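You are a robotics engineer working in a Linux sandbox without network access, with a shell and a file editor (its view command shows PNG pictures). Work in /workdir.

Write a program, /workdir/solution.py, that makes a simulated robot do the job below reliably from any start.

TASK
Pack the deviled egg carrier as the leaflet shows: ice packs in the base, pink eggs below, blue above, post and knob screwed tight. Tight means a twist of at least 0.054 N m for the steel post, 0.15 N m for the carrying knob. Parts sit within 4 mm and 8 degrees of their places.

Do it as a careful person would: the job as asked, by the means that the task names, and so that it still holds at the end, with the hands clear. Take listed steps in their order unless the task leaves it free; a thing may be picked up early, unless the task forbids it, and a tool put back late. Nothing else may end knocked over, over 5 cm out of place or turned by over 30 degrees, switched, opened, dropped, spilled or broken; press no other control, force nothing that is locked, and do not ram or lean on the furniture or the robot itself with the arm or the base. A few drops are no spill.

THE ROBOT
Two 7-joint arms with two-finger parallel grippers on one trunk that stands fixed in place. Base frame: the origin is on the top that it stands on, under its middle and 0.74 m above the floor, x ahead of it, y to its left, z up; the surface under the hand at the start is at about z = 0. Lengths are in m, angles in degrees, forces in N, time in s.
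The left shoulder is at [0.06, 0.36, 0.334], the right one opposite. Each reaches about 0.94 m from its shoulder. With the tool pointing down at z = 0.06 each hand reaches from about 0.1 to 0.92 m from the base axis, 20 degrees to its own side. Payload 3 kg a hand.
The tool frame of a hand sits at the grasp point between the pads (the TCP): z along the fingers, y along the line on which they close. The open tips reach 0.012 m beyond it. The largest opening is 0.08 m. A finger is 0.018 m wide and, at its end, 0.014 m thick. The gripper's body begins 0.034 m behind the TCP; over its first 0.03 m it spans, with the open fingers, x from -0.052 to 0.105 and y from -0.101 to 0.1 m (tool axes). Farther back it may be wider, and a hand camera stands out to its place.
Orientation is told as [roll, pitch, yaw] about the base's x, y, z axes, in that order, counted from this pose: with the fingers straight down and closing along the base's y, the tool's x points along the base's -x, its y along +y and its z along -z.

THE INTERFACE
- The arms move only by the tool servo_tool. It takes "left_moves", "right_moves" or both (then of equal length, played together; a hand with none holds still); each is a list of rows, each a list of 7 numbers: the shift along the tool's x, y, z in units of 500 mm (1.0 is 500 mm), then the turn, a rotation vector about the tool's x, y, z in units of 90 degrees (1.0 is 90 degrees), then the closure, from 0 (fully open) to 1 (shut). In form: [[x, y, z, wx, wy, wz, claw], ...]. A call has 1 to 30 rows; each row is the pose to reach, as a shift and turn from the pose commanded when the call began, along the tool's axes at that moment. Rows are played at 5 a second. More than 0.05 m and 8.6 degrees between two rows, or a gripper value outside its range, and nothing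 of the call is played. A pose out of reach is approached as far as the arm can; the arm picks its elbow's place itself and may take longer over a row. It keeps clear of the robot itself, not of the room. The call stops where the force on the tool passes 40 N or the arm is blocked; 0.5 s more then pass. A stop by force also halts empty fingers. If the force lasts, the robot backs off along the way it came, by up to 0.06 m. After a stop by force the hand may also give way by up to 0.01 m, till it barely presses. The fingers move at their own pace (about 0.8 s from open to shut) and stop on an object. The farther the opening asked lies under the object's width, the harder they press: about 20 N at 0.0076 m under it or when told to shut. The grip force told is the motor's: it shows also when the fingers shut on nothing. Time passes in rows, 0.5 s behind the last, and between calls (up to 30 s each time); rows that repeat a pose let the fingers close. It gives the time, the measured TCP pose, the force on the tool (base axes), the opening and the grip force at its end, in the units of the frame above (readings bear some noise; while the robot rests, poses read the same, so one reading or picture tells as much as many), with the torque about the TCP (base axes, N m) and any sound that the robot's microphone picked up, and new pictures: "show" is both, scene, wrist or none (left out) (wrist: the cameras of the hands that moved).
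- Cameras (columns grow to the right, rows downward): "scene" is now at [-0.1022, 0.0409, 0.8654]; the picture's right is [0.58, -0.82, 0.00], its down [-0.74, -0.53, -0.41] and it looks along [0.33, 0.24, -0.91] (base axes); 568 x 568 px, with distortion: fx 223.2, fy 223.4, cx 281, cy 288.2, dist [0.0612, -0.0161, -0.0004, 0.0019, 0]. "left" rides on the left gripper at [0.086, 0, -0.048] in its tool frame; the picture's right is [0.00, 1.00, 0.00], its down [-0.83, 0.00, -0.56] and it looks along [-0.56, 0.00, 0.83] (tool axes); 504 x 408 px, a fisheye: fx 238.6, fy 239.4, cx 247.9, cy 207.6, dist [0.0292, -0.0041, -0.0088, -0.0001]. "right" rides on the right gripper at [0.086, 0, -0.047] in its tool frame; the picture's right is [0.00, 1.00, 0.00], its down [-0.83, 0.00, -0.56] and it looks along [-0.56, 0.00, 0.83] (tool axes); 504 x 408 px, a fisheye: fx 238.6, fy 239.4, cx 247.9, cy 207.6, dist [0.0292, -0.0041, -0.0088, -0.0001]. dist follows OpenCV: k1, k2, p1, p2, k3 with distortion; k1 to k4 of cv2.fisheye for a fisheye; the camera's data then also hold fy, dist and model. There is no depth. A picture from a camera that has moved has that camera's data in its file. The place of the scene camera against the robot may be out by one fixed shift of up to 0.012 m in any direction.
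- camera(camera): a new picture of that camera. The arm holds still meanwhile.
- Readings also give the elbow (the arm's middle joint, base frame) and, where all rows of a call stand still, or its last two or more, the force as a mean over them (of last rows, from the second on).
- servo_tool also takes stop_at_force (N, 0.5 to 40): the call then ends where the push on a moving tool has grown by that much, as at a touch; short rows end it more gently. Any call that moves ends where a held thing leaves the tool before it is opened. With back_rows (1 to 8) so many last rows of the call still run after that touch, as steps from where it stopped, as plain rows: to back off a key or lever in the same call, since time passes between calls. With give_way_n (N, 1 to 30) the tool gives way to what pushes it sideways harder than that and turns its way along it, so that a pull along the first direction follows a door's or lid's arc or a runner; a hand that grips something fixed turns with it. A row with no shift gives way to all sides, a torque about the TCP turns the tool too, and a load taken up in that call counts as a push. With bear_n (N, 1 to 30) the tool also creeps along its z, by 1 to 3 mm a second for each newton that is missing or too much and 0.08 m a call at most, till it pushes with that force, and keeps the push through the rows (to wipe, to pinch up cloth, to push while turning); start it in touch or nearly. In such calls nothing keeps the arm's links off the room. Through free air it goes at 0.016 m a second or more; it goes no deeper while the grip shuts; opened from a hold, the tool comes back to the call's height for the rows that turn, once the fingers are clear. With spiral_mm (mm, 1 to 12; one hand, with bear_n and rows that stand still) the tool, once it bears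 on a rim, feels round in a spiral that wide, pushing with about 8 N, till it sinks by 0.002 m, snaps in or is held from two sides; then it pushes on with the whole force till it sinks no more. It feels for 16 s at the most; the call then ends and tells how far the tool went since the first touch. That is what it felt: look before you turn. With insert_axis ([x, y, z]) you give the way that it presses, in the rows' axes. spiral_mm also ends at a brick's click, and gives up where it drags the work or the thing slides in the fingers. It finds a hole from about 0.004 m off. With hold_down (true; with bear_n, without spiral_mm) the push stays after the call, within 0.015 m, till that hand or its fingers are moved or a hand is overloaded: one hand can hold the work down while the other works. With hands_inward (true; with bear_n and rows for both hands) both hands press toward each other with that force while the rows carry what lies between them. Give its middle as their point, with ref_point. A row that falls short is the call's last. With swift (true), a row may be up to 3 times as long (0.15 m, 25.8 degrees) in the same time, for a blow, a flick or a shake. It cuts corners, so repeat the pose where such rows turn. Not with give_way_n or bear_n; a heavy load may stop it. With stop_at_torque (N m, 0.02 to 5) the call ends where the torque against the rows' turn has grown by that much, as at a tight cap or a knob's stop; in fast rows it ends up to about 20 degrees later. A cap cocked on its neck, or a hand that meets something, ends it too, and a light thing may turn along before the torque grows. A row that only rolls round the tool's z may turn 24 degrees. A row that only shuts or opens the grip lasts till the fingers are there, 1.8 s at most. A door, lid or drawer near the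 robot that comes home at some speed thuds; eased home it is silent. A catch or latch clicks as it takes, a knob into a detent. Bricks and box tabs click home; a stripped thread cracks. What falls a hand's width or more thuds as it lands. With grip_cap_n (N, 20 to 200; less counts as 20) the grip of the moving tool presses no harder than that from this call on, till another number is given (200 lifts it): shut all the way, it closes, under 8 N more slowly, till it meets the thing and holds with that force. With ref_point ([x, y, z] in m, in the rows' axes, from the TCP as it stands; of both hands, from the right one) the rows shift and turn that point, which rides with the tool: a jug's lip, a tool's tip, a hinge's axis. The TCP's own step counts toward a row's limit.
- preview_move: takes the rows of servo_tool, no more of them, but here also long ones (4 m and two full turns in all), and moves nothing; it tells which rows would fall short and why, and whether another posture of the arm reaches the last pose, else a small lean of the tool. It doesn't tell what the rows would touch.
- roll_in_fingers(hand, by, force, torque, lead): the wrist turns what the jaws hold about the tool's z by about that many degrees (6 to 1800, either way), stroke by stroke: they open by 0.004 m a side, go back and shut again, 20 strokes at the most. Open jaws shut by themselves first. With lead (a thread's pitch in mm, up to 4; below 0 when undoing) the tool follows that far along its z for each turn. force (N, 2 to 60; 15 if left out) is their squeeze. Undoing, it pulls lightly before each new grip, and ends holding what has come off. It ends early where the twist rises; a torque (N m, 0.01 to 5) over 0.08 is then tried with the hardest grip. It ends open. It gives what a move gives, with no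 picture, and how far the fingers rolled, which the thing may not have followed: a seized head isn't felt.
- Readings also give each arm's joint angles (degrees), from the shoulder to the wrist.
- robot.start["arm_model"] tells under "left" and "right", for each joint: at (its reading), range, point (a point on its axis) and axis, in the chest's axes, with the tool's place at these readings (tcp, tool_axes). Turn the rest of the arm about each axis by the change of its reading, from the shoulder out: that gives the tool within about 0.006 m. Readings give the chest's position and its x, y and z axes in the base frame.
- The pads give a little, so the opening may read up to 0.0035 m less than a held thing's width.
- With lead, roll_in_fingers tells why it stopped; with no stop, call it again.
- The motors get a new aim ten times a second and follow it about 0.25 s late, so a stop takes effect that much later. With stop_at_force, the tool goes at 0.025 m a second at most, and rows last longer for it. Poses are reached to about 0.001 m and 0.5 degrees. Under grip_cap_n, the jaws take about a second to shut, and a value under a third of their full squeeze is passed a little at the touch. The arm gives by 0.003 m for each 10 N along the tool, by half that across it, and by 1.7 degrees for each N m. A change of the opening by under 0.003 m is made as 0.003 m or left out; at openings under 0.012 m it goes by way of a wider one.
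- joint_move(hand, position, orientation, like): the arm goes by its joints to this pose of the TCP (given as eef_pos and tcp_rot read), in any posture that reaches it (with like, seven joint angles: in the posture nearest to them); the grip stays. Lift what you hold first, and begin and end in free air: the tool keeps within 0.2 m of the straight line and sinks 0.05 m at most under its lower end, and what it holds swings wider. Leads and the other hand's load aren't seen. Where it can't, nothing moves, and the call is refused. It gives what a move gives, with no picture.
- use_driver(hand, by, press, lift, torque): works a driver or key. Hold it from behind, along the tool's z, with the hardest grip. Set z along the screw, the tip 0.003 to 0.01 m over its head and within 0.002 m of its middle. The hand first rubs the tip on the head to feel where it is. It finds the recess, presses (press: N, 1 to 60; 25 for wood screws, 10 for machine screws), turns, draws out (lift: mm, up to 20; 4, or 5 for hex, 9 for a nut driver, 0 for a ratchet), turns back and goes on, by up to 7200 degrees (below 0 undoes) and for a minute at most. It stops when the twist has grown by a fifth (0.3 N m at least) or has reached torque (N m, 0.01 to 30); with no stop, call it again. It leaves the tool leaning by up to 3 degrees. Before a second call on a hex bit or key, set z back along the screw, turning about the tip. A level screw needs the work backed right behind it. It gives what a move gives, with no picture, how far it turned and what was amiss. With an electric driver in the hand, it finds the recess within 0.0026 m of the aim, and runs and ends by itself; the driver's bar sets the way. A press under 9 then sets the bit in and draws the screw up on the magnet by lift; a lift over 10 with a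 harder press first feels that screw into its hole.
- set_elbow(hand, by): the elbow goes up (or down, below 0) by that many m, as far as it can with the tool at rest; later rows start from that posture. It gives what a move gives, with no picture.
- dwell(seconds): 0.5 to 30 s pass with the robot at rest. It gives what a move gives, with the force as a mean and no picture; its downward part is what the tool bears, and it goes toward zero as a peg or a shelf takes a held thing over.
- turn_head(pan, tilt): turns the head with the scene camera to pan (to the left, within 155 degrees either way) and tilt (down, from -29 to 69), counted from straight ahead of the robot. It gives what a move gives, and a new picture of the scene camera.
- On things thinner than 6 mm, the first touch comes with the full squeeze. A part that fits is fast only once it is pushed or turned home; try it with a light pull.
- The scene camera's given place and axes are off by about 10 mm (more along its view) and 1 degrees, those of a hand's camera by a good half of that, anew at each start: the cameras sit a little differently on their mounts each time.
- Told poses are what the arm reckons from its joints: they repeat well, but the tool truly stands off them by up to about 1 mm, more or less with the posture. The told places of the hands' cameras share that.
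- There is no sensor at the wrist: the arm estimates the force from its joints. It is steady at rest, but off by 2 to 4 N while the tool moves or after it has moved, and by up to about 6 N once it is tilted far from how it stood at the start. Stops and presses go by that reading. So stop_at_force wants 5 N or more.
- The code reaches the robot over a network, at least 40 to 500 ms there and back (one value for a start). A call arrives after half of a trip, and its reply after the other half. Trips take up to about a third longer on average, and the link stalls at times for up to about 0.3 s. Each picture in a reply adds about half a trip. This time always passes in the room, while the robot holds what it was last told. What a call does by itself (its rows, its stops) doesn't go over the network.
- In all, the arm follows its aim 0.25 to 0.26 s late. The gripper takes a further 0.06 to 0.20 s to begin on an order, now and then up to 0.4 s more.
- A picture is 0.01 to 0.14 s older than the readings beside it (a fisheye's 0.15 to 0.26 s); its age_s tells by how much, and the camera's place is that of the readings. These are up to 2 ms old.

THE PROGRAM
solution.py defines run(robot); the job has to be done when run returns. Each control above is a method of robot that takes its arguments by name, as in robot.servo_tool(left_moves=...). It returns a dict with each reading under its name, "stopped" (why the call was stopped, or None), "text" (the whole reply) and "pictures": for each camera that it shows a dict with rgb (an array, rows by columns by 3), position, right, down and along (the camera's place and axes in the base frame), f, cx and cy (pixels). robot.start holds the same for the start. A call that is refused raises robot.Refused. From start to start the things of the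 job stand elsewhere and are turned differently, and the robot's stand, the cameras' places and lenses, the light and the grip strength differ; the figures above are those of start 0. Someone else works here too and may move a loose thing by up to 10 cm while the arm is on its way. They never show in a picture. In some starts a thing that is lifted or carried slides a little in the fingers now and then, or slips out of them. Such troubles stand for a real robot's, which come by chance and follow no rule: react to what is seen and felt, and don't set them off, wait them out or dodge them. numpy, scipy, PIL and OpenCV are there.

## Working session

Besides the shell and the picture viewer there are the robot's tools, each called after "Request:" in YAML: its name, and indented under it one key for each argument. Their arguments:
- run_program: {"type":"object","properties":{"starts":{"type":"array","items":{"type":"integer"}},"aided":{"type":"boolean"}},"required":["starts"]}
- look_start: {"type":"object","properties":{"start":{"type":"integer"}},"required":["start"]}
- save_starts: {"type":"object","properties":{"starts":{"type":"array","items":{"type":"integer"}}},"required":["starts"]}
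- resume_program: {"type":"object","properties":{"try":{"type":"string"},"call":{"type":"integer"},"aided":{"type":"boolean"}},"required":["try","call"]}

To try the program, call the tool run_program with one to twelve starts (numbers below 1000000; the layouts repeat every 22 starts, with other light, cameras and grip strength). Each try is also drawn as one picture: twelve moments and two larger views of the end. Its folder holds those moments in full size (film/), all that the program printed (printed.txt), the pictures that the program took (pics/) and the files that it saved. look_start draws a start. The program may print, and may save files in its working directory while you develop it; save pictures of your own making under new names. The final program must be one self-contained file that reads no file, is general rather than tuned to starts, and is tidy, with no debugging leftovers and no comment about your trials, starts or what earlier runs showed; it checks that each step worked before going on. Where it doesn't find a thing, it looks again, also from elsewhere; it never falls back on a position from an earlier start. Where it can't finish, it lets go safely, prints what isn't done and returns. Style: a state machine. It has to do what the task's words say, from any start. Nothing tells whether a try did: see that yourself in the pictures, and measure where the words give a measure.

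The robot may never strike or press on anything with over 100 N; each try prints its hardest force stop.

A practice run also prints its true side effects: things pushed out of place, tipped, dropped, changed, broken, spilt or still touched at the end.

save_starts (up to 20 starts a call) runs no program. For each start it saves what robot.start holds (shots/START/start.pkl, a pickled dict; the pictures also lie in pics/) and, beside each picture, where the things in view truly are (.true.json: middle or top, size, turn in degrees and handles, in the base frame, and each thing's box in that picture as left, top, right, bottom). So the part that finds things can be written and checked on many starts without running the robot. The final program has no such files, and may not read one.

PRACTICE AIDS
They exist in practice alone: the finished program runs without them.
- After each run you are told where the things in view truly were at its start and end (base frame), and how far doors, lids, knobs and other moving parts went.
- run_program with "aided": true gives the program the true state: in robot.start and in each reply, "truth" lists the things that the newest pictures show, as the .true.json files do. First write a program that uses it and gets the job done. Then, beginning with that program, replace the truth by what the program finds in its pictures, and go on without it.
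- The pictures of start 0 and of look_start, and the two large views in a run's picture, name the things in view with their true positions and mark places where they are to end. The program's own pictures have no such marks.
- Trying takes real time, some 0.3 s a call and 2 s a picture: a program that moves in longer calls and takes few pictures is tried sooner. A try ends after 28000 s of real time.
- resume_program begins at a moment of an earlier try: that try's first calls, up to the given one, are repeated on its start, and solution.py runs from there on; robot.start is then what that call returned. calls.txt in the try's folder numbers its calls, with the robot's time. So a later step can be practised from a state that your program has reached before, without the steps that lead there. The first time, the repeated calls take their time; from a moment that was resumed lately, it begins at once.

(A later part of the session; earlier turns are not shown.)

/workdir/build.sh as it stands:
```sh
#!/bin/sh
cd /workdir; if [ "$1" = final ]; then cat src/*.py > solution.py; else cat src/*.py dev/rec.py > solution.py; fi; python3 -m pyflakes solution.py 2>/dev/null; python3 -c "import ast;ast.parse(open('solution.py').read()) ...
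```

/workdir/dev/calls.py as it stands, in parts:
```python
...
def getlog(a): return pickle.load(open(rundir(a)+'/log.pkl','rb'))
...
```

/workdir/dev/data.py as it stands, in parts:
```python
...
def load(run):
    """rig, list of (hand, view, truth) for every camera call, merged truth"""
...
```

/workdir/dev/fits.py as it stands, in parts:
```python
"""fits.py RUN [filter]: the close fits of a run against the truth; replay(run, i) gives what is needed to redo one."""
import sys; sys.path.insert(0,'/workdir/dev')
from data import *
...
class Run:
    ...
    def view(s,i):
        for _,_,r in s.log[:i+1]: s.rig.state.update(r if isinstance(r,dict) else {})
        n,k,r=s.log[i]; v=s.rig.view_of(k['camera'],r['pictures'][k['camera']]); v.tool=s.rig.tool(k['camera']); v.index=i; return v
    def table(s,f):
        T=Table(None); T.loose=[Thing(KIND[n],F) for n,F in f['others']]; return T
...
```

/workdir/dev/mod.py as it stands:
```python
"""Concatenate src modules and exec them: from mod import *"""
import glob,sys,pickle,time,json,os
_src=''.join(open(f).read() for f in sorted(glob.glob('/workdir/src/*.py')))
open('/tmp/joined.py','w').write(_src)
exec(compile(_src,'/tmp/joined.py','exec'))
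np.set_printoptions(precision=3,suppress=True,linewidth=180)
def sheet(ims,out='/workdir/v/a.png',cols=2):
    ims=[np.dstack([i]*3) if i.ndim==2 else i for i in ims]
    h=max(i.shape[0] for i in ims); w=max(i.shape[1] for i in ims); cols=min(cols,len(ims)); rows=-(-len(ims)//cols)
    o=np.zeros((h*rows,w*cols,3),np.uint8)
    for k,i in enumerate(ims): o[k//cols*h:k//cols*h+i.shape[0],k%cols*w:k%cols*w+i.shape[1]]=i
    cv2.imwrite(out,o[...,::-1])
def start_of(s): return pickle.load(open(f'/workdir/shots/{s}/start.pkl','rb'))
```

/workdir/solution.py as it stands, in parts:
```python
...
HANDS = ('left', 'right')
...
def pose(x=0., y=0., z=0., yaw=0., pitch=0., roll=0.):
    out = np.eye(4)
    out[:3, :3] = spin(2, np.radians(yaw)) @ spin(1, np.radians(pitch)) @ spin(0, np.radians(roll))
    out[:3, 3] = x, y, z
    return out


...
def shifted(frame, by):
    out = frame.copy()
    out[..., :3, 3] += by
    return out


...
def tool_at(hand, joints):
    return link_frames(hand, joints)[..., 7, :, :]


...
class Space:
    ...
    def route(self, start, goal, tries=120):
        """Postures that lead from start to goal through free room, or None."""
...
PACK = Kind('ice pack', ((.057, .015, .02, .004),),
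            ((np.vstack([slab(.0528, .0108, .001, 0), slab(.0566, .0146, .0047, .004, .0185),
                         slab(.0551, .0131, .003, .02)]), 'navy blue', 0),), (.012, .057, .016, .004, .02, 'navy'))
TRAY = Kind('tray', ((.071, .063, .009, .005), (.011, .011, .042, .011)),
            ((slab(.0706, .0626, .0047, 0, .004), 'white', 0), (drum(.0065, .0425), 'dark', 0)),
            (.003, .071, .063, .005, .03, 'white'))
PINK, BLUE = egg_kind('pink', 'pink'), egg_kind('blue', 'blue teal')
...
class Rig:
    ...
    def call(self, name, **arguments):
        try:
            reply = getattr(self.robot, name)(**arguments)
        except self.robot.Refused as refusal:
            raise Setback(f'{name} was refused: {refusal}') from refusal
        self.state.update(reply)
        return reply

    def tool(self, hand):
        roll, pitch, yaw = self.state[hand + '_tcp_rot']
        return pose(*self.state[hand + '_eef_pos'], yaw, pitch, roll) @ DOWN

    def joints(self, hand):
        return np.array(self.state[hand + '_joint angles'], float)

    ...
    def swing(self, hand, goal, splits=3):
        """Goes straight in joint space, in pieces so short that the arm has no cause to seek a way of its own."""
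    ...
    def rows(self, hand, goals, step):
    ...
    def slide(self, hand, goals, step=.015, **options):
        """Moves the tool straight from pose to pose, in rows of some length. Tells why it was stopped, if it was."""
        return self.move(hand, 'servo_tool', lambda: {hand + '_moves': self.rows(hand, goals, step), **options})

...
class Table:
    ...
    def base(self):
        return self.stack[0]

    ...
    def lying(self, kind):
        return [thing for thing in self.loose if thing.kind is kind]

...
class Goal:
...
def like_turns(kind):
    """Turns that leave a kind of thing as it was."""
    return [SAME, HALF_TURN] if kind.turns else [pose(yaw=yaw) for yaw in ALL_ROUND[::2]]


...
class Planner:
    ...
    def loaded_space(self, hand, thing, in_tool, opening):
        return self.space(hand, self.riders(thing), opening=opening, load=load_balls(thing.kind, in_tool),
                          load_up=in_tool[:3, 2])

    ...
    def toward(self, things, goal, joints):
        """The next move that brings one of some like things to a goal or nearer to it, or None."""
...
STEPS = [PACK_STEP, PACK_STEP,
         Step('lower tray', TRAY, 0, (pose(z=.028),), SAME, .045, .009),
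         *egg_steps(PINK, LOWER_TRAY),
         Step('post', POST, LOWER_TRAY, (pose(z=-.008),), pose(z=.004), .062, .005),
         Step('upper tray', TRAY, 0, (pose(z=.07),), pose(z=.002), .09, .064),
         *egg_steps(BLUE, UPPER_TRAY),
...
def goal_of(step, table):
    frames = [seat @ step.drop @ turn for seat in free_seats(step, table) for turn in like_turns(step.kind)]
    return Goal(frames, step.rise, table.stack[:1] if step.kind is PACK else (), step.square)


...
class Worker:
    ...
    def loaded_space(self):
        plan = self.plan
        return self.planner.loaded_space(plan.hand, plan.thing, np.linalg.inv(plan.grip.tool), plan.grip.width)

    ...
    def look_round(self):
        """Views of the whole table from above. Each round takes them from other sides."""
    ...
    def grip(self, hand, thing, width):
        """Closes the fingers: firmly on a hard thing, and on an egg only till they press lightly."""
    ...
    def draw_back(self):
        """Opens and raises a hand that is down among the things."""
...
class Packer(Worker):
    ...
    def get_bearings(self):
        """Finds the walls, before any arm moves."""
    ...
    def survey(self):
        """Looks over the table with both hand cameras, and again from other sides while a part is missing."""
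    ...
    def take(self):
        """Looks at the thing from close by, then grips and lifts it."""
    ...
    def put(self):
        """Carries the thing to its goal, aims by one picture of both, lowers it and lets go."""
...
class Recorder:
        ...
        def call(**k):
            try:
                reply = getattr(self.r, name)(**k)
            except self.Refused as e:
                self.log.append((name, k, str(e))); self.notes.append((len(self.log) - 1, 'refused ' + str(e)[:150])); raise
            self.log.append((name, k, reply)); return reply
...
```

View /workdir/v/a.png

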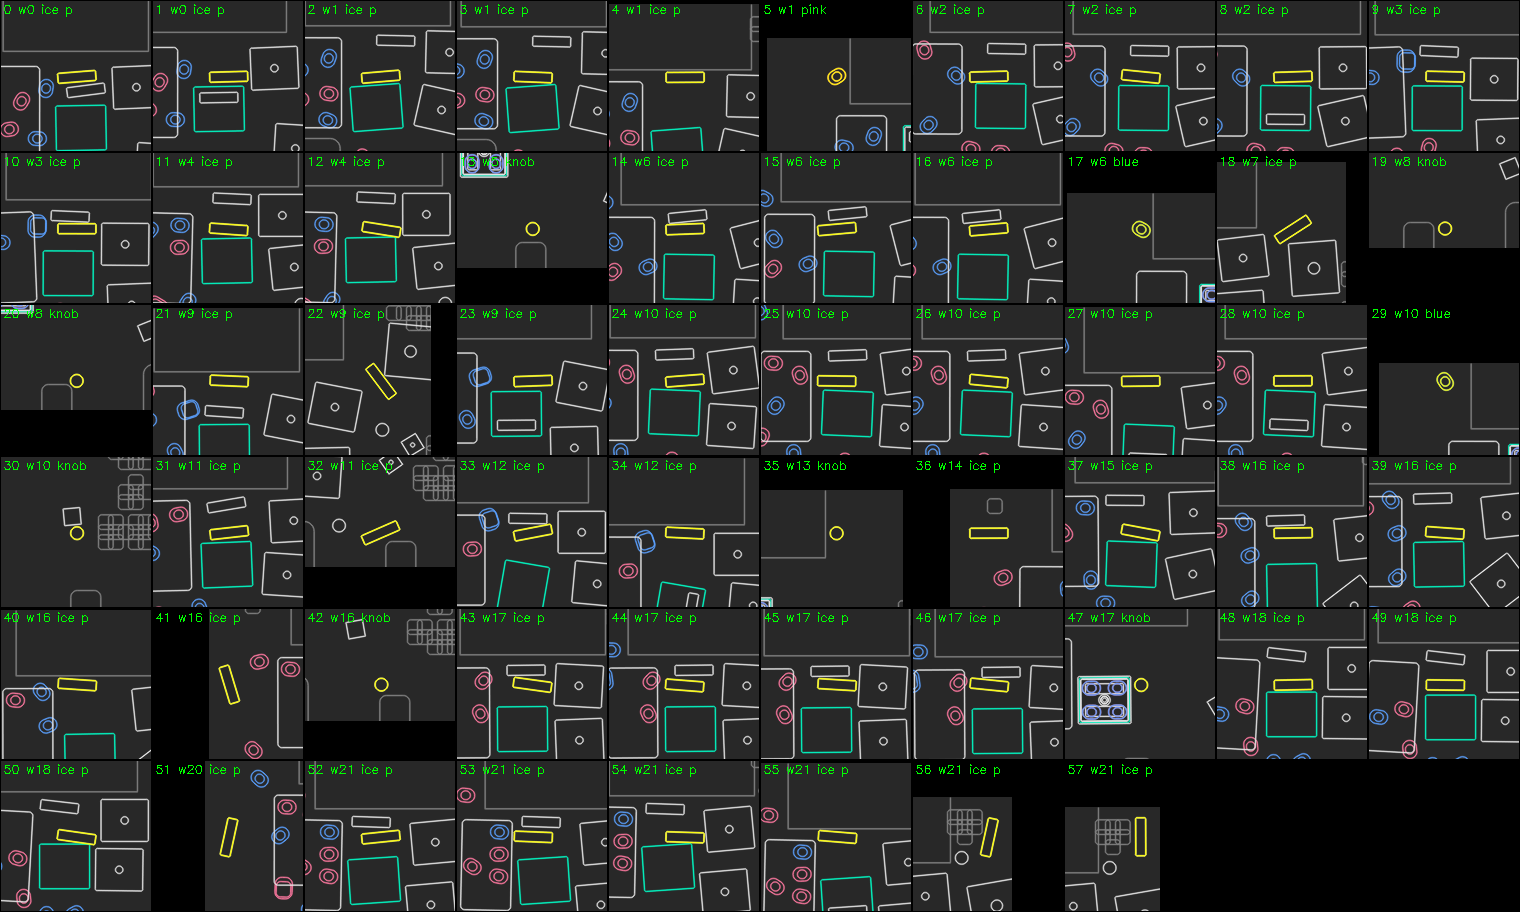

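```bash
cd /workdir && head -12 runs/049_start451/notes.txt; grep -n "trouble" -B1 -A2 runs/044_start2/notes.txt | cut -c1-120; python3 dev/calls.py 049_start451 78 92 | cut -c1-200;  python3 dev/calls.py 048_start190 129 137 | cut -c1-200
```

```text
  45    91 s  PLAN left ice pack at [ 0.417  0.456 -0.   ] lean 0 width 0.029 cost 2.5 
  63   132 s     off by [-0.1 -1.1 -0.9] mm, turned -0.0, tilted 1.2 True
  63   132 s     off by [-0.1 -1.1 -0.9] mm, turned -0.0, tilted 1.2 True
  63   132 s  ice pack is in place
  63   132 s  PLAN left ice pack at [ 0.481  0.434 -0.   ] lean 10 width 0.029 cost 2.1 to [ 0.179 -0.003]
  79   160 s  ice pack is set down elsewhere
  79   160 s  PLAN left ice pack at [ 0.16   0.017 -0.   ] lean 0 width 0.029 cost 4.0 
  88   178 s  trouble in put: the left arm was stopped on its way: stopped (left hand): the held thing left the tool; the commanded pose is now the measured one
  88   178 s  trouble in recover: the ice pack has slipped out of the fingers
 115   226 s  PLAN right ice pack at [ 0.179  0.12  -0.   ] lean 15 width 0.029 cost 3.0 
 134   266 s     off by [ 1.1 -0.9 -0.7] mm, turned 0.4, tilted 1.6 True
 134   266 s     off by [ 1.1 -0.9 -0.7] mm, turned 0.4, tilted 1.6 True
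1-  46    88 s  PLAN right ice pack at [ 0.42   0.423 -0.   ] lean 15 width 0.029 cost 2.4 
2:  56   116 s  trouble in take: the ice pack has slipped out of the fingers
3-  86   166 s  PLAN left ice pack at [ 0.409  0.411 -0.   ] lean 15 width 0.029 cost 1.9 
4- 109   215 s     off by [ 0.2  0.3 -1.4] mm, turned -0.8, tilted 0.2 True
--
6- 109   215 s  PLAN left ice pack at [ 0.472  0.42  -0.   ] lean 10 width 0.029 cost 1.6 to [0.418 0.776]
7: 117   233 s  trouble in put: the left arm was stopped on its way: stopped (left hand): the held thing left the tool; 
8: 117   233 s  trouble in recover: the ice pack has slipped out of the fingers
9- 142   271 s  PLAN left ice pack at [ 0.483  0.441 -0.   ] lean 10 width 0.029 cost 1.8 to [0.418 0.776]
10: 149   294 s  trouble in take: the fingers did not get down to the grip
11- 176   336 s  PLAN left ice pack at [ 0.443  0.483 -0.   ] lean 0 width 0.029 cost 2.7 
12- 194   376 s     off by [ 0.1 -0.9 -0.6] mm, turned 0.4, tilted 1.4 True
78 160 joint l  p [188.1, 7.2, 95.5] [-10.0, -0.1, -45.2] F [-0.2, 0.1, 0.6] w34.6 g0.0  
79 cam
80 164 servo l 1r [0, 0, 0] w41  p [188.2, 7.0, 95.5] [-9.9, -0.1, -45.2] F [-0.1, 0.3, 0.6] w41.6 g0.0  
81 165 joint l  p [187.8, -42.4, 115.2] [-9.8, 0.0, -45.2] F [-1.1, 1.0, 0.5] w41.6 g0.2  
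82 168 joint l  p [178.1, -1.6, 97.0] [0.1, 0.1, -45.3] F [-1.4, -0.4, 1.0] w41.6 g0.1  
83 cam
84 170 joint l  p [177.5, -2.4, 56.7] [0.0, -0.1, -45.3] F [-1.0, 0.6, 1.8] w41.6 g0.0  
85 172 servo l 5r [0, 0, 35] w41 stop7.0 p [176.9, -2.4, 21.6] [0.0, -0.1, -45.2] F [-1.4, 0.6, 0.2] w41.6 g0.0  
86 174 servo l 1r [0, 0, 0] w0  p [177.0, -2.5, 21.9] [0.0, -0.1, -45.2] F [-1.3, 0.6, 0.4] w29.4 g27.8  
87 176 servo l 4r [0, 0, -40] w0  p [177.6, -2.4, 61.8] [0.0, -0.1, -45.2] F [-1.6, 0.6, -0.5] w29.4 g28.5  
88 178 joint l  p [186.3, 104.9, 93.2] [6.3, 25.1, -59.6] F [-1.3, 1.8, 2.2] w0.0 g21.7 stopped (left hand): the held thing left the tool; the commanded pose  
89 181 joint l  p [367.8, 440.7, 161.4] [16.3, 26.4, 47.6] F [-2.0, 1.0, 1.7] w0.0 g21.4  
90 184 joint l  p [128.2, 717.0, 313.3] [0.1, 31.9, 135.1] F [0.8, 2.9, 0.9] w0.0 g21.9  
91 cam
92 187 joint l  p [330.6, 665.9, 271.4] [0.1, 14.9, 37.2] F [-1.0, 1.0, 1.3] w0.0 g21.5  
129 234 joint l  p [303.5, 235.8, 109.0] [-0.1, 24.0, -25.7] F [0.5, -0.1, -1.5] w40.0 g0.0  
130 cam
131 236 joint l  p [288.8, 243.3, 72.0] [0.3, 23.8, -25.5] F [1.0, 0.9, -0.7] w40.0 g0.0  
132 238 servo l 5r [0, 0, 35] w40 stop7.0 p [276.2, 249.4, 40.3] [-0.2, 24.1, -25.2] F [1.5, -0.1, -1.8] w40.0 g0.1  
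133 239 servo l 1r [0, 0, 0] w0  p [276.2, 249.4, 40.4] [-0.1, 24.1, -25.2] F [1.5, -0.4, -0.7] w20.2 g31.0  
134 241 servo l 5r [16, 0, -37] w0  p [275.8, 249.4, 79.9] [-0.2, 24.1, -25.2] F [0.9, -0.2, -2.0] w20.2 g30.9  
135 243 joint l  p [390.3, 295.5, 123.7] [-1.3, 23.8, -25.5] F [1.7, 1.0, -1.2] w0.0 g24.5 stopped (left hand): the held thing left the tool; the commanded pose  
136 247 joint l  p [126.5, 714.8, 313.6] [-0.1, 32.1, 134.8] F [0.1, 1.5, 0.9] w0.0 g24.2  
137 cam
```

```bash
cd /workdir && cat > dev/q13.py <<'E'

def spill(p, share):
    """Carries the held thing some share of the way to its goal and lets it fall while moving."""
    rig, plan = p.rig, p.plan; hand = plan.hand
    way = p.loaded_space().route(rig.joints(hand), plan.put.raised, tries=500)
    track = np.vstack([np.linspace(a, b, 30) for a, b in zip([rig.joints(hand)] + way, way)]); tools = tool_at(hand, track)
    run = np.append(0, np.cumsum(np.linalg.norm(np.diff(tools[:, :3, 3], axis=0), axis=1)))
    at = lambda s: int(min(np.searchsorted(run, s), len(run) - 1)); s = share * min(run[-1], .2)
    if at(s - .03) > 0: rig.swing(hand, track[at(s - .03)])
    first = rig.rows(hand, [tools[at(s)]], .025); both = rig.rows(hand, [tools[at(s)], tools[at(s + .04)], tools[at(s + .04)]], .025)
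    for r in both[max(len(first) - 1, 0):]: r[6] = 1 - (plan.grip.width + .012) / .08
    rig.call('servo_tool', **{hand + '_moves': both[:30]}); rig.asked[hand] = plan.grip.width + .012
    return tools[at(s)]

def probe(p):
    p.get_bearings(); p.survey(); table, rig = p.table, p.rig
    dice = np.random.default_rng(int(abs(rig.cameras['left'].fix[0]) * 1e9)); gone = []
    for kind in (PACK, PINK, BLUE, PACK, PINK, TRAY):
        goal = goal_of(STEPS[0], table) if kind is PACK else Goal([shifted(table.base.frame @ t, (0, 0, .036)) for t in like_turns(kind)], .045)
        p.step = None; p.plan = p.planner.toward([t for t in table.lying(kind) if t not in gone], goal, {h: rig.joints(h) for h in HANDS})
        if not p.plan: continue
        try:
            if p.take() != p.put: continue
            was = p.plan.thing.frame; at = spill(p, dice.uniform(.3, 1)); p.taken_at = None; hand = p.plan.hand
            rig.slide(hand, [shifted(rig.tool(hand), (0, 0, .08))]); gone.append(p.plan.thing)
            T = [t for t in rig.call('camera', camera='scene')['truth'] + rig.call('camera', camera=hand)['truth'] if kind.name.split()[0] in t['name']]
            t = min(T, key=lambda t: np.hypot(*(np.array(t['centre'][:2]) - at[:2, 3])))
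            p.plan.thing.frame = pose(*t['centre'][:2], t['foot_top_z'][0], t['yaw'])
            print(kind.name, 'from z %.3f' % at[2, 3], 'rel', ((np.linalg.inv(table.base.frame) @ np.r_[t['centre'], 1])[:3] * 1000).round(), 'tilt', t['tilt'])
        except Trouble as e:
            print(kind.name, e); p.taken_at = None; p.draw_back()
    p.look_round()
E
./build.sh && cat dev/q13.py >> solution.py; python3 - <<'E'
import json;print(json.load(open('/workdir/start0/pics/000_scene.true.json'))[1] if False else open('/workdir/shots/0/pics/000_scene.true.json').read()[:900])
E
```

```text
2295 solution.py
{"time_s": 0.0, "things": [{"name": "carrier base", "centre": [0.301, 0.43, 0.017], "size": [0.15, 0.134, 0.034], "yaw": -89.0, "tilt": 0, "foot_top_z": [0.0, 0.034], "box": [242, 231, 282, 271]}, {"name": "ice pack", "centre": [0.414, 0.416, 0.01], "size": [0.114, 0.03, 0.02], "yaw": -83.0, "tilt": 0, "foot_top_z": [0.0, 0.02], "box": [265, 228, 290, 244]}, {"name": "ice pack", "centre": [0.47, 0.419, 0.01], "size": [0.114, 0.03, 0.02], "yaw": -90.0, "tilt": 0, "foot_top_z": [0.0, 0.02], "box": [272, 220, 295, 236]}, {"name": "egg tray", "centre": [0.183, 0.202, 0.021], "size": [0.142, 0.126, 0.042], "yaw": -4.0, "tilt": 0, "foot_top_z": [0.0, 0.042], "box": [265, 280, 309, 321]}, {"name": "pink deviled egg", "centre": [0.382, 0.609, 0.026], "size": [0.054, 0.041, 0.031], "yaw": 149.0, "tilt": 0, "foot_top_z": [0.01, 0.041], "box": [234, 215, 246, 224]}, {"name": "pink deviled egg", "ce
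```

Request:
run_program:
  starts: [1,2,4,6,9,10,16,21]
  aided: true

```text
start 1: the program ran to its end; ended at 164 s after 103 calls; force stops 0; side effects: dc pink1 is still touched; picture: runs/050_start1/film.png
truly, at the start (base frame, m): carrier base middle [0.226, 0.15, 0.017], turned -86.0 degrees; ice pack middle [0.349, 0.133, 0.01], turned -97.0 degrees; ice pack middle [0.428, 0.093, 0.01], turned -92.0 degrees; egg tray middle [0.221, -0.045, 0.021], turned -103.0 degrees; pink deviled egg middle [0.077, 0.196, 0.016], turned 150.0 degrees; pink deviled egg middle [0.269, 0.293, 0.026], turned -99.0 degrees; pink deviled egg middle [0.25, 0.38, 0.026], turned 112.0 degrees; pink deviled egg middle [0.519, 0.423, 0.016], turned 124.0 degrees; egg tray middle [0.393, -0.068, 0.021], turned -91.0 degrees; blue deviled egg middle [0.25, 0.463, 0.016], turned 44.0 degrees; blue deviled egg middle [0.19, 0.296, 0.026], turned -111.0 degrees; blue deviled egg middle [0.342, 0.382, 0.026], turned 75.0 degrees; blue deviled egg middle [0.375, 0.293, 0.026], turned 161.0 degrees; clear cover middle [0.485, -0.242, 0.054], turned -94.0 degrees; steel post middle [0.209, -0.282, 0.066], turned -86.0 degrees; carrying knob middle [0.146, -0.173, 0.017], turned -141.0 degrees
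truly, at the end (base frame, m): carrier base middle [0.226, 0.15, 0.017], turned -86.0 degrees; ice pack middle [0.268, 0.144, 0.022], turned -89.0 degrees; ice pack middle [0.383, 0.173, 0.01], turned -88.0 degrees; egg tray middle [0.221, -0.045, 0.021], turned -103.0 degrees; pink deviled egg middle [0.077, 0.195, 0.055], turned 149.0 degrees; pink deviled egg middle [0.25, 0.38, 0.026], turned 112.0 degrees; pink deviled egg middle [0.519, 0.423, 0.016], turned 124.0 degrees; egg tray middle [0.393, -0.068, 0.021], turned -91.0 degrees; blue deviled egg middle [0.25, 0.463, 0.016], turned 44.0 degrees; blue deviled egg middle [0.19, 0.296, 0.026], turned -111.0 degrees; blue deviled egg middle [0.342, 0.382, 0.026], turned 75.0 degrees; blue deviled egg middle [0.182, 0.141, 0.019], turned 83.0 degrees; clear cover middle [0.485, -0.242, 0.054], turned -94.0 degrees; steel post middle [0.209, -0.282, 0.066], turned -86.0 degrees; carrying knob middle [0.146, -0.173, 0.017], turned -141.0 degrees; serving board middle [0.302, 0.33, 0.005], turned -90.0 degrees
ice pack from z 0.108 rel [ -9. -38.  22.] tilt 0
pink egg from z 0.094 rel [39. -2. 24.] tilt 21
blue egg from z 0.117 rel [-6. 45. 19.] tilt 141
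ice pack the fingers did not get down to the grip
['probe'](packer) if 'probe' in G else packer.run()
    ~~~~~~~~~~^^^^^^^^
  File "solution.py", line 2319, in probe
    was = p.plan.thing.frame; at = spill(p, dice.uniform(.3, 1)); p.taken_at = None; hand = p.plan.hand
                                   ~~~~~^^^^^^^^^^^^^^^^^^^^^^^^
  File "solution.py", line 2301, in spill
    track = np.vstack([np.linspace(a, b, 30) for a, b in zip([rig.joints(hand)] + way, way)]); tools = tool_at(hand, track)
                                                             ~~~~~~~~~~~~~~~~~~~^~~~~
TypeError: can only concatenate list (not "NoneType") to list

calls 104 real 261 cpu 21 MB 247

start 2: the program ran to its end; ended at 263 s after 159 calls; force stops 0; side effects: none; picture: runs/050_start2/film.png
truly, at the start (base frame, m): carrier base middle [0.301, 0.44, 0.017], turned -91.0 degrees; ice pack middle [0.419, 0.423, 0.01], turned -95.0 degrees; ice pack middle [0.472, 0.421, 0.01], turned -91.0 degrees; egg tray middle [0.262, 0.26, 0.021], turned -77.0 degrees; pink deviled egg middle [0.162, 0.439, 0.016], turned 90.0 degrees; pink deviled egg middle [0.173, 0.528, 0.016], turned 75.0 degrees; pink deviled egg middle [0.521, 0.769, 0.016], turned 178.0 degrees; pink deviled egg middle [0.468, 0.667, 0.026], turned -164.0 degrees; egg tray middle [0.421, 0.267, 0.021], turned -90.0 degrees; blue deviled egg middle [0.087, 0.586, 0.016], turned -25.0 degrees; blue deviled egg middle [0.244, 0.655, 0.026], turned -43.0 degrees; blue deviled egg middle [0.294, 0.787, 0.016], turned -104.0 degrees; blue deviled egg middle [0.392, 0.572, 0.026], turned 45.0 degrees; clear cover middle [0.467, 0.051, 0.054], turned 119.0 degrees; steel post middle [0.245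, 0.06, 0.066], turned -76.0 degrees; carrying knob middle [0.118, 0.176, 0.017], turned 164.0 degrees
truly, at the end (base frame, m): carrier base middle [0.301, 0.44, 0.017], turned -91.0 degrees; ice pack middle [0.335, 0.44, 0.019], turned -93.0 degrees; ice pack middle [0.47, 0.469, 0.01], turned -85.0 degrees; egg tray middle [0.262, 0.26, 0.021], turned -77.0 degrees; pink deviled egg middle [0.162, 0.439, 0.016], turned 90.0 degrees; pink deviled egg middle [0.173, 0.528, 0.016], turned 75.0 degrees; pink deviled egg middle [0.458, 0.644, 0.026], turned -153.0 degrees; pink deviled egg middle [0.445, 0.584, 0.026], turned -145.0 degrees; egg tray middle [0.345, 0.382, 0.055], turned -91.0 degrees; blue deviled egg middle [0.087, 0.586, 0.016], turned -25.0 degrees; blue deviled egg middle [0.282, 0.607, 0.026], turned -47.0 degrees; blue deviled egg middle [0.32, 0.731, 0.016], turned -102.0 degrees; blue deviled egg middle [0.392, 0.572, 0.026], turned 45.0 degrees; clear cover middle [0.467, 0.051, 0.054], turned 119.0 degrees; steel post middle [0.245, 0.06, 0.066], turned -76.0 degrees; carrying knob middle [0.118, 0.176, 0.017], turned 164.0 degrees
ice pack from z 0.114 rel [  1. -34.  19.] tilt 12
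pink egg from z 0.090 rel [ 147. -141.   26.] tilt 0
blue egg from z 0.070 rel [292. -13.  16.] tilt 0
ice pack from z 0.082 rel [  32. -168.   10.] tilt 0
pink egg from z 0.083 rel [ 207. -153.   26.] tilt 0
tray from z 0.134 rel [-57. -45.  55.] tilt 0
calls 160 real 414 cpu 26 MB 303

start 4: the program ran to its end; ended at 255 s after 150 calls; force stops 0; side effects: none; picture: runs/050_start4/film.png
truly, at the start (base frame, m): carrier base middle [0.299, 0.429, 0.017], turned -89.0 degrees; ice pack middle [0.416, 0.439, 0.01], turned -94.0 degrees; ice pack middle [0.485, 0.416, 0.01], turned -93.0 degrees; egg tray middle [0.28, 0.229, 0.021], turned -84.0 degrees; pink deviled egg middle [0.158, 0.643, 0.019], turned -118.0 degrees; pink deviled egg middle [0.082, 0.666, 0.016], turned 28.0 degrees; pink deviled egg middle [0.339, 0.574, 0.026], turned -88.0 degrees; pink deviled egg middle [0.376, 0.782, 0.016], turned -124.0 degrees; egg tray middle [0.435, 0.265, 0.021], turned -90.0 degrees; blue deviled egg middle [0.176, 0.549, 0.026], turned -33.0 degrees; blue deviled egg middle [0.265, 0.781, 0.016], turned 58.0 degrees; blue deviled egg middle [0.39, 0.663, 0.026], turned -40.0 degrees; blue deviled egg middle [0.405, 0.572, 0.026], turned -95.0 degrees; clear cover middle [0.514, 0.027, 0.054], turned -159.0 degrees; steel post middle [0.177, 0.043, 0.066], turned -119.0 degrees; carrying knob middle [0.167, 0.208, 0.017], turned -66.0 degrees
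truly, at the end (base frame, m): carrier base middle [0.3, 0.43, 0.017], turned -89.0 degrees; ice pack middle [0.346, 0.423, 0.022], turned -89.0 degrees; ice pack middle [0.425, 0.391, 0.01], turned -39.0 degrees; egg tray middle [0.28, 0.229, 0.021], turned -84.0 degrees; pink deviled egg middle [0.158, 0.643, 0.019], turned -118.0 degrees; pink deviled egg middle [0.082, 0.666, 0.016], turned 28.0 degrees; pink deviled egg middle [0.303, 0.47, 0.024], turned 80.0 degrees; pink deviled egg middle [0.35, 0.667, 0.026], turned -108.0 degrees; egg tray middle [0.366, 0.387, 0.055], turned -88.0 degrees; blue deviled egg middle [0.176, 0.549, 0.026], turned -33.0 degrees; blue deviled egg middle [0.265, 0.781, 0.016], turned 58.0 degrees; blue deviled egg middle [0.395, 0.663, 0.026], turned -48.0 degrees; blue deviled egg middle [0.405, 0.505, 0.016], turned -68.0 degrees; clear cover middle [0.514, 0.027, 0.054], turned -159.0 degrees; steel post middle [0.177, 0.043, 0.066], turned -119.0 degrees; carrying knob middle [0.167, 0.208, 0.017], turned -66.0 degrees
ice pack from z 0.087 rel [ -7. -45.  22.] tilt 180
pink egg from z 0.110 rel [236. -55.  26.] tilt 0
blue egg from z 0.089 rel [  73. -107.   16.] tilt 0
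ice pack from z 0.092 rel [-100. -128.   17.] tilt 7
pink egg from z 0.098 rel [40. -4. 24.] tilt 28
tray from z 0.125 rel [-44. -66.  55.] tilt 0
calls 151 real 402 cpu 25 MB 293

start 6: the program ran to its end; ended at 237 s after 147 calls; force stops 0; side effects: none; picture: runs/050_start6/film.png
truly, at the start (base frame, m): carrier base middle [0.307, 0.55, 0.017], turned -90.0 degrees; ice pack middle [0.418, 0.572, 0.01], turned -82.0 degrees; ice pack middle [0.489, 0.556, 0.01], turned -85.0 degrees; egg tray middle [0.234, 0.347, 0.021], turned -94.0 degrees; pink deviled egg middle [0.454, 0.9, 0.016], turned 151.0 degrees; pink deviled egg middle [0.124, 0.523, 0.016], turned -177.0 degrees; pink deviled egg middle [0.323, 0.78, 0.026], turned 135.0 degrees; pink deviled egg middle [0.294, 0.895, 0.016], turned -172.0 degrees; egg tray middle [0.41, 0.344, 0.021], turned -76.0 degrees; blue deviled egg middle [0.338, 0.675, 0.026], turned -66.0 degrees; blue deviled egg middle [0.116, 0.661, 0.016], turned -8.0 degrees; blue deviled egg middle [0.535, 0.806, 0.016], turned -121.0 degrees; blue deviled egg middle [0.413, 0.777, 0.026], turned -142.0 degrees; clear cover middle [0.509, 0.131, 0.054], turned 82.0 degrees; steel post middle [0.244, 0.151, 0.066], turned -94.0 degrees; carrying knob middle [0.35, 0.178, 0.017], turned 150.0 degrees
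truly, at the end (base frame, m): carrier base middle [0.307, 0.55, 0.017], turned -90.0 degrees; ice pack middle [0.417, 0.54, 0.01], turned -82.0 degrees; ice pack middle [0.454, 0.74, 0.02], turned -65.0 degrees; egg tray middle [0.233, 0.345, 0.021], turned -94.0 degrees; pink deviled egg middle [0.424, 0.777, 0.046], turned -165.0 degrees; pink deviled egg middle [0.124, 0.523, 0.016], turned -177.0 degrees; pink deviled egg middle [0.322, 0.773, 0.026], turned 136.0 degrees; pink deviled egg middle [0.403, 0.861, 0.016], turned 88.0 degrees; egg tray middle [0.344, 0.446, 0.047], turned -102.0 degrees; blue deviled egg middle [0.338, 0.675, 0.026], turned -66.0 degrees; blue deviled egg middle [0.116, 0.661, 0.016], turned -8.0 degrees; blue deviled egg middle [0.535, 0.806, 0.016], turned -121.0 degrees; blue deviled egg middle [0.343, 0.562, 0.022], turned -92.0 degrees; clear cover middle [0.509, 0.131, 0.054], turned 82.0 degrees; steel post middle [0.244, 0.151, 0.066], turned -94.0 degrees; carrying knob middle [0.35, 0.178, 0.017], turned 150.0 degrees
ice pack from z 0.081 rel [ -10. -110.   10.] tilt 0
pink egg from z 0.080 rel [223. -14.  26.] tilt 0
blue egg from z 0.102 rel [ 12. -36.  22.] tilt 0
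ice pack from z 0.061 rel [ 190. -146.   20.] tilt 0
pink egg from z 0.084 rel [ 227. -116.   46.] tilt 0
tray from z 0.143 rel [-104.  -37.   47.] tilt 16
calls 148 real 381 cpu 23 MB 300

start 9: the program ran to its end; ended at 273 s after 153 calls; force stops 0; side effects: none; picture: runs/050_start9/film.png
truly, at the start (base frame, m): carrier base middle [0.304, 0.137, 0.017], turned -89.0 degrees; ice pack middle [0.41, 0.137, 0.01], turned -94.0 degrees; ice pack middle [0.479, 0.139, 0.01], turned 80.0 degrees; egg tray middle [0.202, -0.037, 0.021], turned -89.0 degrees; pink deviled egg middle [0.139, 0.188, 0.016], turned 159.0 degrees; pink deviled egg middle [0.223, 0.388, 0.026], turned 167.0 degrees; pink deviled egg middle [0.477, 0.37, 0.026], turned 22.0 degrees; pink deviled egg middle [0.443, 0.476, 0.016], turned -89.0 degrees; egg tray middle [0.388, -0.063, 0.021], turned -101.0 degrees; blue deviled egg middle [0.288, 0.284, 0.026], turned -152.0 degrees; blue deviled egg middle [0.32, 0.499, 0.016], turned 22.0 degrees; blue deviled egg middle [0.385, 0.367, 0.026], turned -87.0 degrees; blue deviled egg middle [0.416, 0.241, 0.02], turned -74.0 degrees; clear cover middle [0.555, -0.29, 0.054], turned -5.0 degrees; steel post middle [0.274, -0.296, 0.066], turned -59.0 degrees; carrying knob middle [0.32, -0.206, 0.017], turned 81.0 degrees
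truly, at the end (base frame, m): carrier base middle [0.304, 0.137, 0.017], turned -89.0 degrees; ice pack middle [0.413, 0.131, 0.01], turned -93.0 degrees; ice pack middle [0.486, -0.025, 0.01], turned 86.0 degrees; egg tray middle [0.228, 0.011, 0.041], turned -89.0 degrees; pink deviled egg middle [0.139, 0.188, 0.016], turned 159.0 degrees; pink deviled egg middle [0.223, 0.388, 0.026], turned 167.0 degrees; pink deviled egg middle [0.453, 0.302, 0.026], turned -2.0 degrees; pink deviled egg middle [0.442, 0.43, 0.016], turned -89.0 degrees; egg tray middle [0.349, -0.101, 0.021], turned -100.0 degrees; blue deviled egg middle [0.288, 0.284, 0.026], turned -152.0 degrees; blue deviled egg middle [0.32, 0.499, 0.016], turned 22.0 degrees; blue deviled egg middle [0.355, 0.298, 0.026], turned -85.0 degrees; blue deviled egg middle [0.416, 0.241, 0.02], turned -74.0 degrees; clear cover middle [0.555, -0.29, 0.054], turned -5.0 degrees; steel post middle [0.274, -0.296, 0.066], turned -59.0 degrees; carrying knob middle [0.32, -0.206, 0.017], turned 81.0 degrees
ice pack from z 0.083 rel [-163. -180.   10.] tilt 0
pink egg from z 0.079 rel [ 164. -150.   26.] tilt 0
blue egg from z 0.089 rel [161. -52.  26.] tilt 0
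ice pack from z 0.061 rel [  -6. -108.   10.] tilt 0
pink egg from z 0.081 rel [ 292. -140.   16.] tilt 0
tray from z 0.126 rel [-124.   78.   41.] tilt 17
calls 154 real 419 cpu 22 MB 243

start 10: the program ran to its end; ended at 295 s after 149 calls; force stops 0; side effects: none; picture: runs/050_start10/film.png
truly, at the start (base frame, m): carrier base middle [0.3, 0.445, 0.017], turned -92.0 degrees; ice pack middle [0.423, 0.454, 0.01], turned -90.0 degrees; ice pack middle [0.474, 0.445, 0.01], turned -88.0 degrees; egg tray middle [0.259, 0.274, 0.021], turned -94.0 degrees; pink deviled egg middle [0.155, 0.454, 0.016], turned -3.0 degrees; pink deviled egg middle [0.23, 0.703, 0.026], turned 155.0 degrees; pink deviled egg middle [0.415, 0.588, 0.026], turned 17.0 degrees; pink deviled egg middle [0.451, 0.667, 0.026], turned -94.0 degrees; egg tray middle [0.427, 0.269, 0.021], turned -83.0 degrees; blue deviled egg middle [0.406, 0.786, 0.016], turned -41.0 degrees; blue deviled egg middle [0.18, 0.606, 0.016], turned 6.0 degrees; blue deviled egg middle [0.324, 0.66, 0.026], turned 144.0 degrees; blue deviled egg middle [0.607, 0.708, 0.016], turned -160.0 degrees; clear cover middle [0.443, 0.037, 0.054], turned -22.0 degrees; steel post middle [0.297, 0.041, 0.066], turned -85.0 degrees; carrying knob middle [0.046, 0.203, 0.017], turned 115.0 degrees
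truly, at the end (base frame, m): carrier base middle [0.3, 0.445, 0.017], turned -92.0 degrees; ice pack middle [0.307, 0.47, 0.035], turned -1.0 degrees; ice pack middle [0.489, 0.53, 0.017], turned -78.0 degrees; egg tray middle [0.259, 0.274, 0.021], turned -94.0 degrees; pink deviled egg middle [0.155, 0.454, 0.016], turned -3.0 degrees; pink deviled egg middle [0.23, 0.703, 0.026], turned 155.0 degrees; pink deviled egg middle [0.239, 0.467, 0.05], turned 110.0 degrees; pink deviled egg middle [0.424, 0.594, 0.026], turned -94.0 degrees; egg tray middle [0.408, 0.301, 0.038], turned -83.0 degrees; blue deviled egg middle [0.406, 0.786, 0.016], turned -41.0 degrees; blue deviled egg middle [0.18, 0.606, 0.016], turned 6.0 degrees; blue deviled egg middle [0.33, 0.539, 0.018], turned 156.0 degrees; blue deviled egg middle [0.607, 0.708, 0.016], turned -160.0 degrees; clear cover middle [0.443, 0.037, 0.054], turned -22.0 degrees; steel post middle [0.297, 0.041, 0.066], turned -85.0 degrees; carrying knob middle [0.046, 0.203, 0.017], turned 115.0 degrees
ice pack from z 0.105 rel [23. -8. 35.] tilt 90
pink egg from z 0.102 rel [19. 62. 50.] tilt 6
blue egg from z 0.091 rel [ 95. -26.  18.] tilt 32
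ice pack from z 0.080 rel [  92. -186.   17.] tilt 7
pink egg from z 0.087 rel [ 153. -118.   26.] tilt 0
tray from z 0.122 rel [-140. -113.   38.] tilt 14
calls 150 real 445 cpu 23 MB 296

start 16: the program ran to its end; ended at 241 s after 145 calls; force stops 0; side effects: none; picture: runs/050_start16/film.png
truly, at the start (base frame, m): carrier base middle [0.283, 0.443, 0.017], turned -89.0 degrees; ice pack middle [0.421, 0.399, 0.01], turned -93.0 degrees; ice pack middle [0.48, 0.463, 0.01], turned -89.0 degrees; egg tray middle [0.224, 0.257, 0.021], turned -52.0 degrees; pink deviled egg middle [0.474, 0.759, 0.016], turned 107.0 degrees; pink deviled egg middle [0.208, 0.779, 0.016], turned -135.0 degrees; pink deviled egg middle [0.451, 0.667, 0.026], turned -94.0 degrees; egg tray middle [0.428, 0.241, 0.021], turned -84.0 degrees; blue deviled egg middle [0.244, 0.569, 0.026], turned -53.0 degrees; blue deviled egg middle [0.477, 0.588, 0.026], turned 40.0 degrees; blue deviled egg middle [0.376, 0.569, 0.026], turned -72.0 degrees; clear cover middle [0.547, 0.046, 0.054], turned -109.0 degrees; steel post middle [0.273, 0.117, 0.066], turned -80.0 degrees; carrying knob middle [0.138, 0.049, 0.017], turned -123.0 degrees; leaflet middle [0.621, 0.445, 0.133], turned -90.0 degrees; serving board middle [0.352, 0.63, 0.005], turned -90.0 degrees
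truly, at the end (base frame, m): carrier base middle [0.283, 0.443, 0.017], turned -89.0 degrees; ice pack middle [0.416, 0.486, 0.01], turned -93.0 degrees; ice pack middle [0.48, 0.463, 0.01], turned -89.0 degrees; egg tray middle [0.224, 0.257, 0.021], turned -52.0 degrees; pink deviled egg middle [0.474, 0.759, 0.016], turned 107.0 degrees; pink deviled egg middle [0.148, 0.527, 0.016], turned -58.0 degrees; pink deviled egg middle [0.275, 0.626, 0.026], turned -120.0 degrees; pink deviled egg middle [0.379, 0.561, 0.026], turned -92.0 degrees; egg tray middle [0.355, 0.331, 0.043], turned -86.0 degrees; blue deviled egg middle [0.244, 0.569, 0.026], turned -53.0 degrees; blue deviled egg middle [0.477, 0.588, 0.026], turned 40.0 degrees; blue deviled egg middle [0.341, 0.512, 0.05], turned -80.0 degrees; blue deviled egg middle [0.134, 0.638, 0.016], turned -96.0 degrees; clear cover middle [0.547, 0.046, 0.054], turned -109.0 degrees; steel post middle [0.273, 0.117, 0.066], turned -80.0 degrees; carrying knob middle [0.138, 0.049, 0.017], turned -123.0 degrees
ice pack the fingers did not close on the ice pack
pink egg from z 0.113 rel [183.   5.  26.] tilt 0
blue egg from z 0.092 rel [ 68. -60.  50.] tilt 0
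ice pack the ice pack is not where it was
pink egg from z 0.116 rel [116. -98.  26.] tilt 0
tray from z 0.138 rel [-114.  -71.   43.] tilt 19
calls 146 real 377 cpu 25 MB 244

start 21: the program ran to its end; ended at 254 s after 151 calls; force stops 0; side effects: none; picture: runs/050_start21/film.png
truly, at the start (base frame, m): carrier base middle [0.257, 0.092, 0.017], turned -86.0 degrees; ice pack middle [0.368, 0.108, 0.01], turned -91.0 degrees; ice pack middle [0.433, 0.101, 0.01], turned -92.0 degrees; egg tray middle [0.186, -0.079, 0.021], turned -85.0 degrees; pink deviled egg middle [0.3, 0.307, 0.026], turned 57.0 degrees; pink deviled egg middle [0.271, 0.229, 0.026], turned -100.0 degrees; pink deviled egg middle [0.337, 0.227, 0.026], turned -88.0 degrees; pink deviled egg middle [0.513, 0.327, 0.016], turned -98.0 degrees; egg tray middle [0.372, -0.091, 0.021], turned -85.0 degrees; blue deviled egg middle [0.098, 0.159, 0.016], turned 35.0 degrees; blue deviled egg middle [0.201, 0.426, 0.016], turned -126.0 degrees; blue deviled egg middle [0.414, 0.408, 0.016], turned -20.0 degrees; blue deviled egg middle [0.403, 0.226, 0.026], turned -95.0 degrees; clear cover middle [0.345, -0.307, 0.054], turned -80.0 degrees; steel post middle [0.144, -0.213, 0.066], turned -86.0 degrees; carrying knob middle [0.488, -0.201, 0.017], turned -166.0 degrees
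truly, at the end (base frame, m): carrier base middle [0.255, 0.092, 0.017], turned -86.0 degrees; ice pack middle [0.292, 0.095, 0.022], turned -90.0 degrees; ice pack middle [0.421, 0.112, 0.01], turned -77.0 degrees; egg tray middle [0.186, -0.079, 0.021], turned -85.0 degrees; pink deviled egg middle [0.354, 0.375, 0.016], turned 148.0 degrees; pink deviled egg middle [0.23, 0.208, 0.026], turned -81.0 degrees; pink deviled egg middle [0.337, 0.227, 0.026], turned -88.0 degrees; pink deviled egg middle [0.513, 0.327, 0.016], turned -98.0 degrees; egg tray middle [0.328, -0.073, 0.021], turned -86.0 degrees; blue deviled egg middle [0.098, 0.159, 0.016], turned 35.0 degrees; blue deviled egg middle [0.201, 0.426, 0.016], turned -126.0 degrees; blue deviled egg middle [0.41, 0.318, 0.026], turned -38.0 degrees; blue deviled egg middle [0.403, 0.226, 0.026], turned -95.0 degrees; clear cover middle [0.345, -0.307, 0.054], turned -80.0 degrees; steel post middle [0.144, -0.213, 0.066], turned -86.0 degrees; carrying knob middle [0.488, -0.201, 0.017], turned -166.0 degrees
ice pack from z 0.105 rel [  1. -35.  22.] tilt 168
pink egg from z 0.200 rel [129. -89.  26.] tilt 0
blue egg from z 0.100 rel [ 215. -168.   26.] tilt 0
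ice pack from z 0.060 rel [   9. -165.   10.] tilt 0
pink egg the pink egg is not where it was
tray the fingers did not close on the tray
calls 152 real 389 cpu 23 MB 243
```

```bash
cd /workdir && cat > /tmp/s.py <<'E'
import sys; sys.path.insert(0,'/workdir/dev')
from fits import *
out=[]
for run,n in (('050_start4',2),('050_start21',1),('050_start10',2),('050_start1',1)):
    log=getlog(run); idx=[i for i,(nm,k,r) in enumerate(log) if nm=='camera' and k['camera']=='scene']
    for i in idx[:n]:
        im=np.array(next(iter(log[i+1][2]['pictures'].values()))['rgb']).copy(); cv2.putText(im,f'{run} c{i+1}',(3,14),0,.5,(255,255,0)); out.append(im)
sheet(out,cols=3)
E
python3 /tmp/s.py
```

```text
(no output)
```

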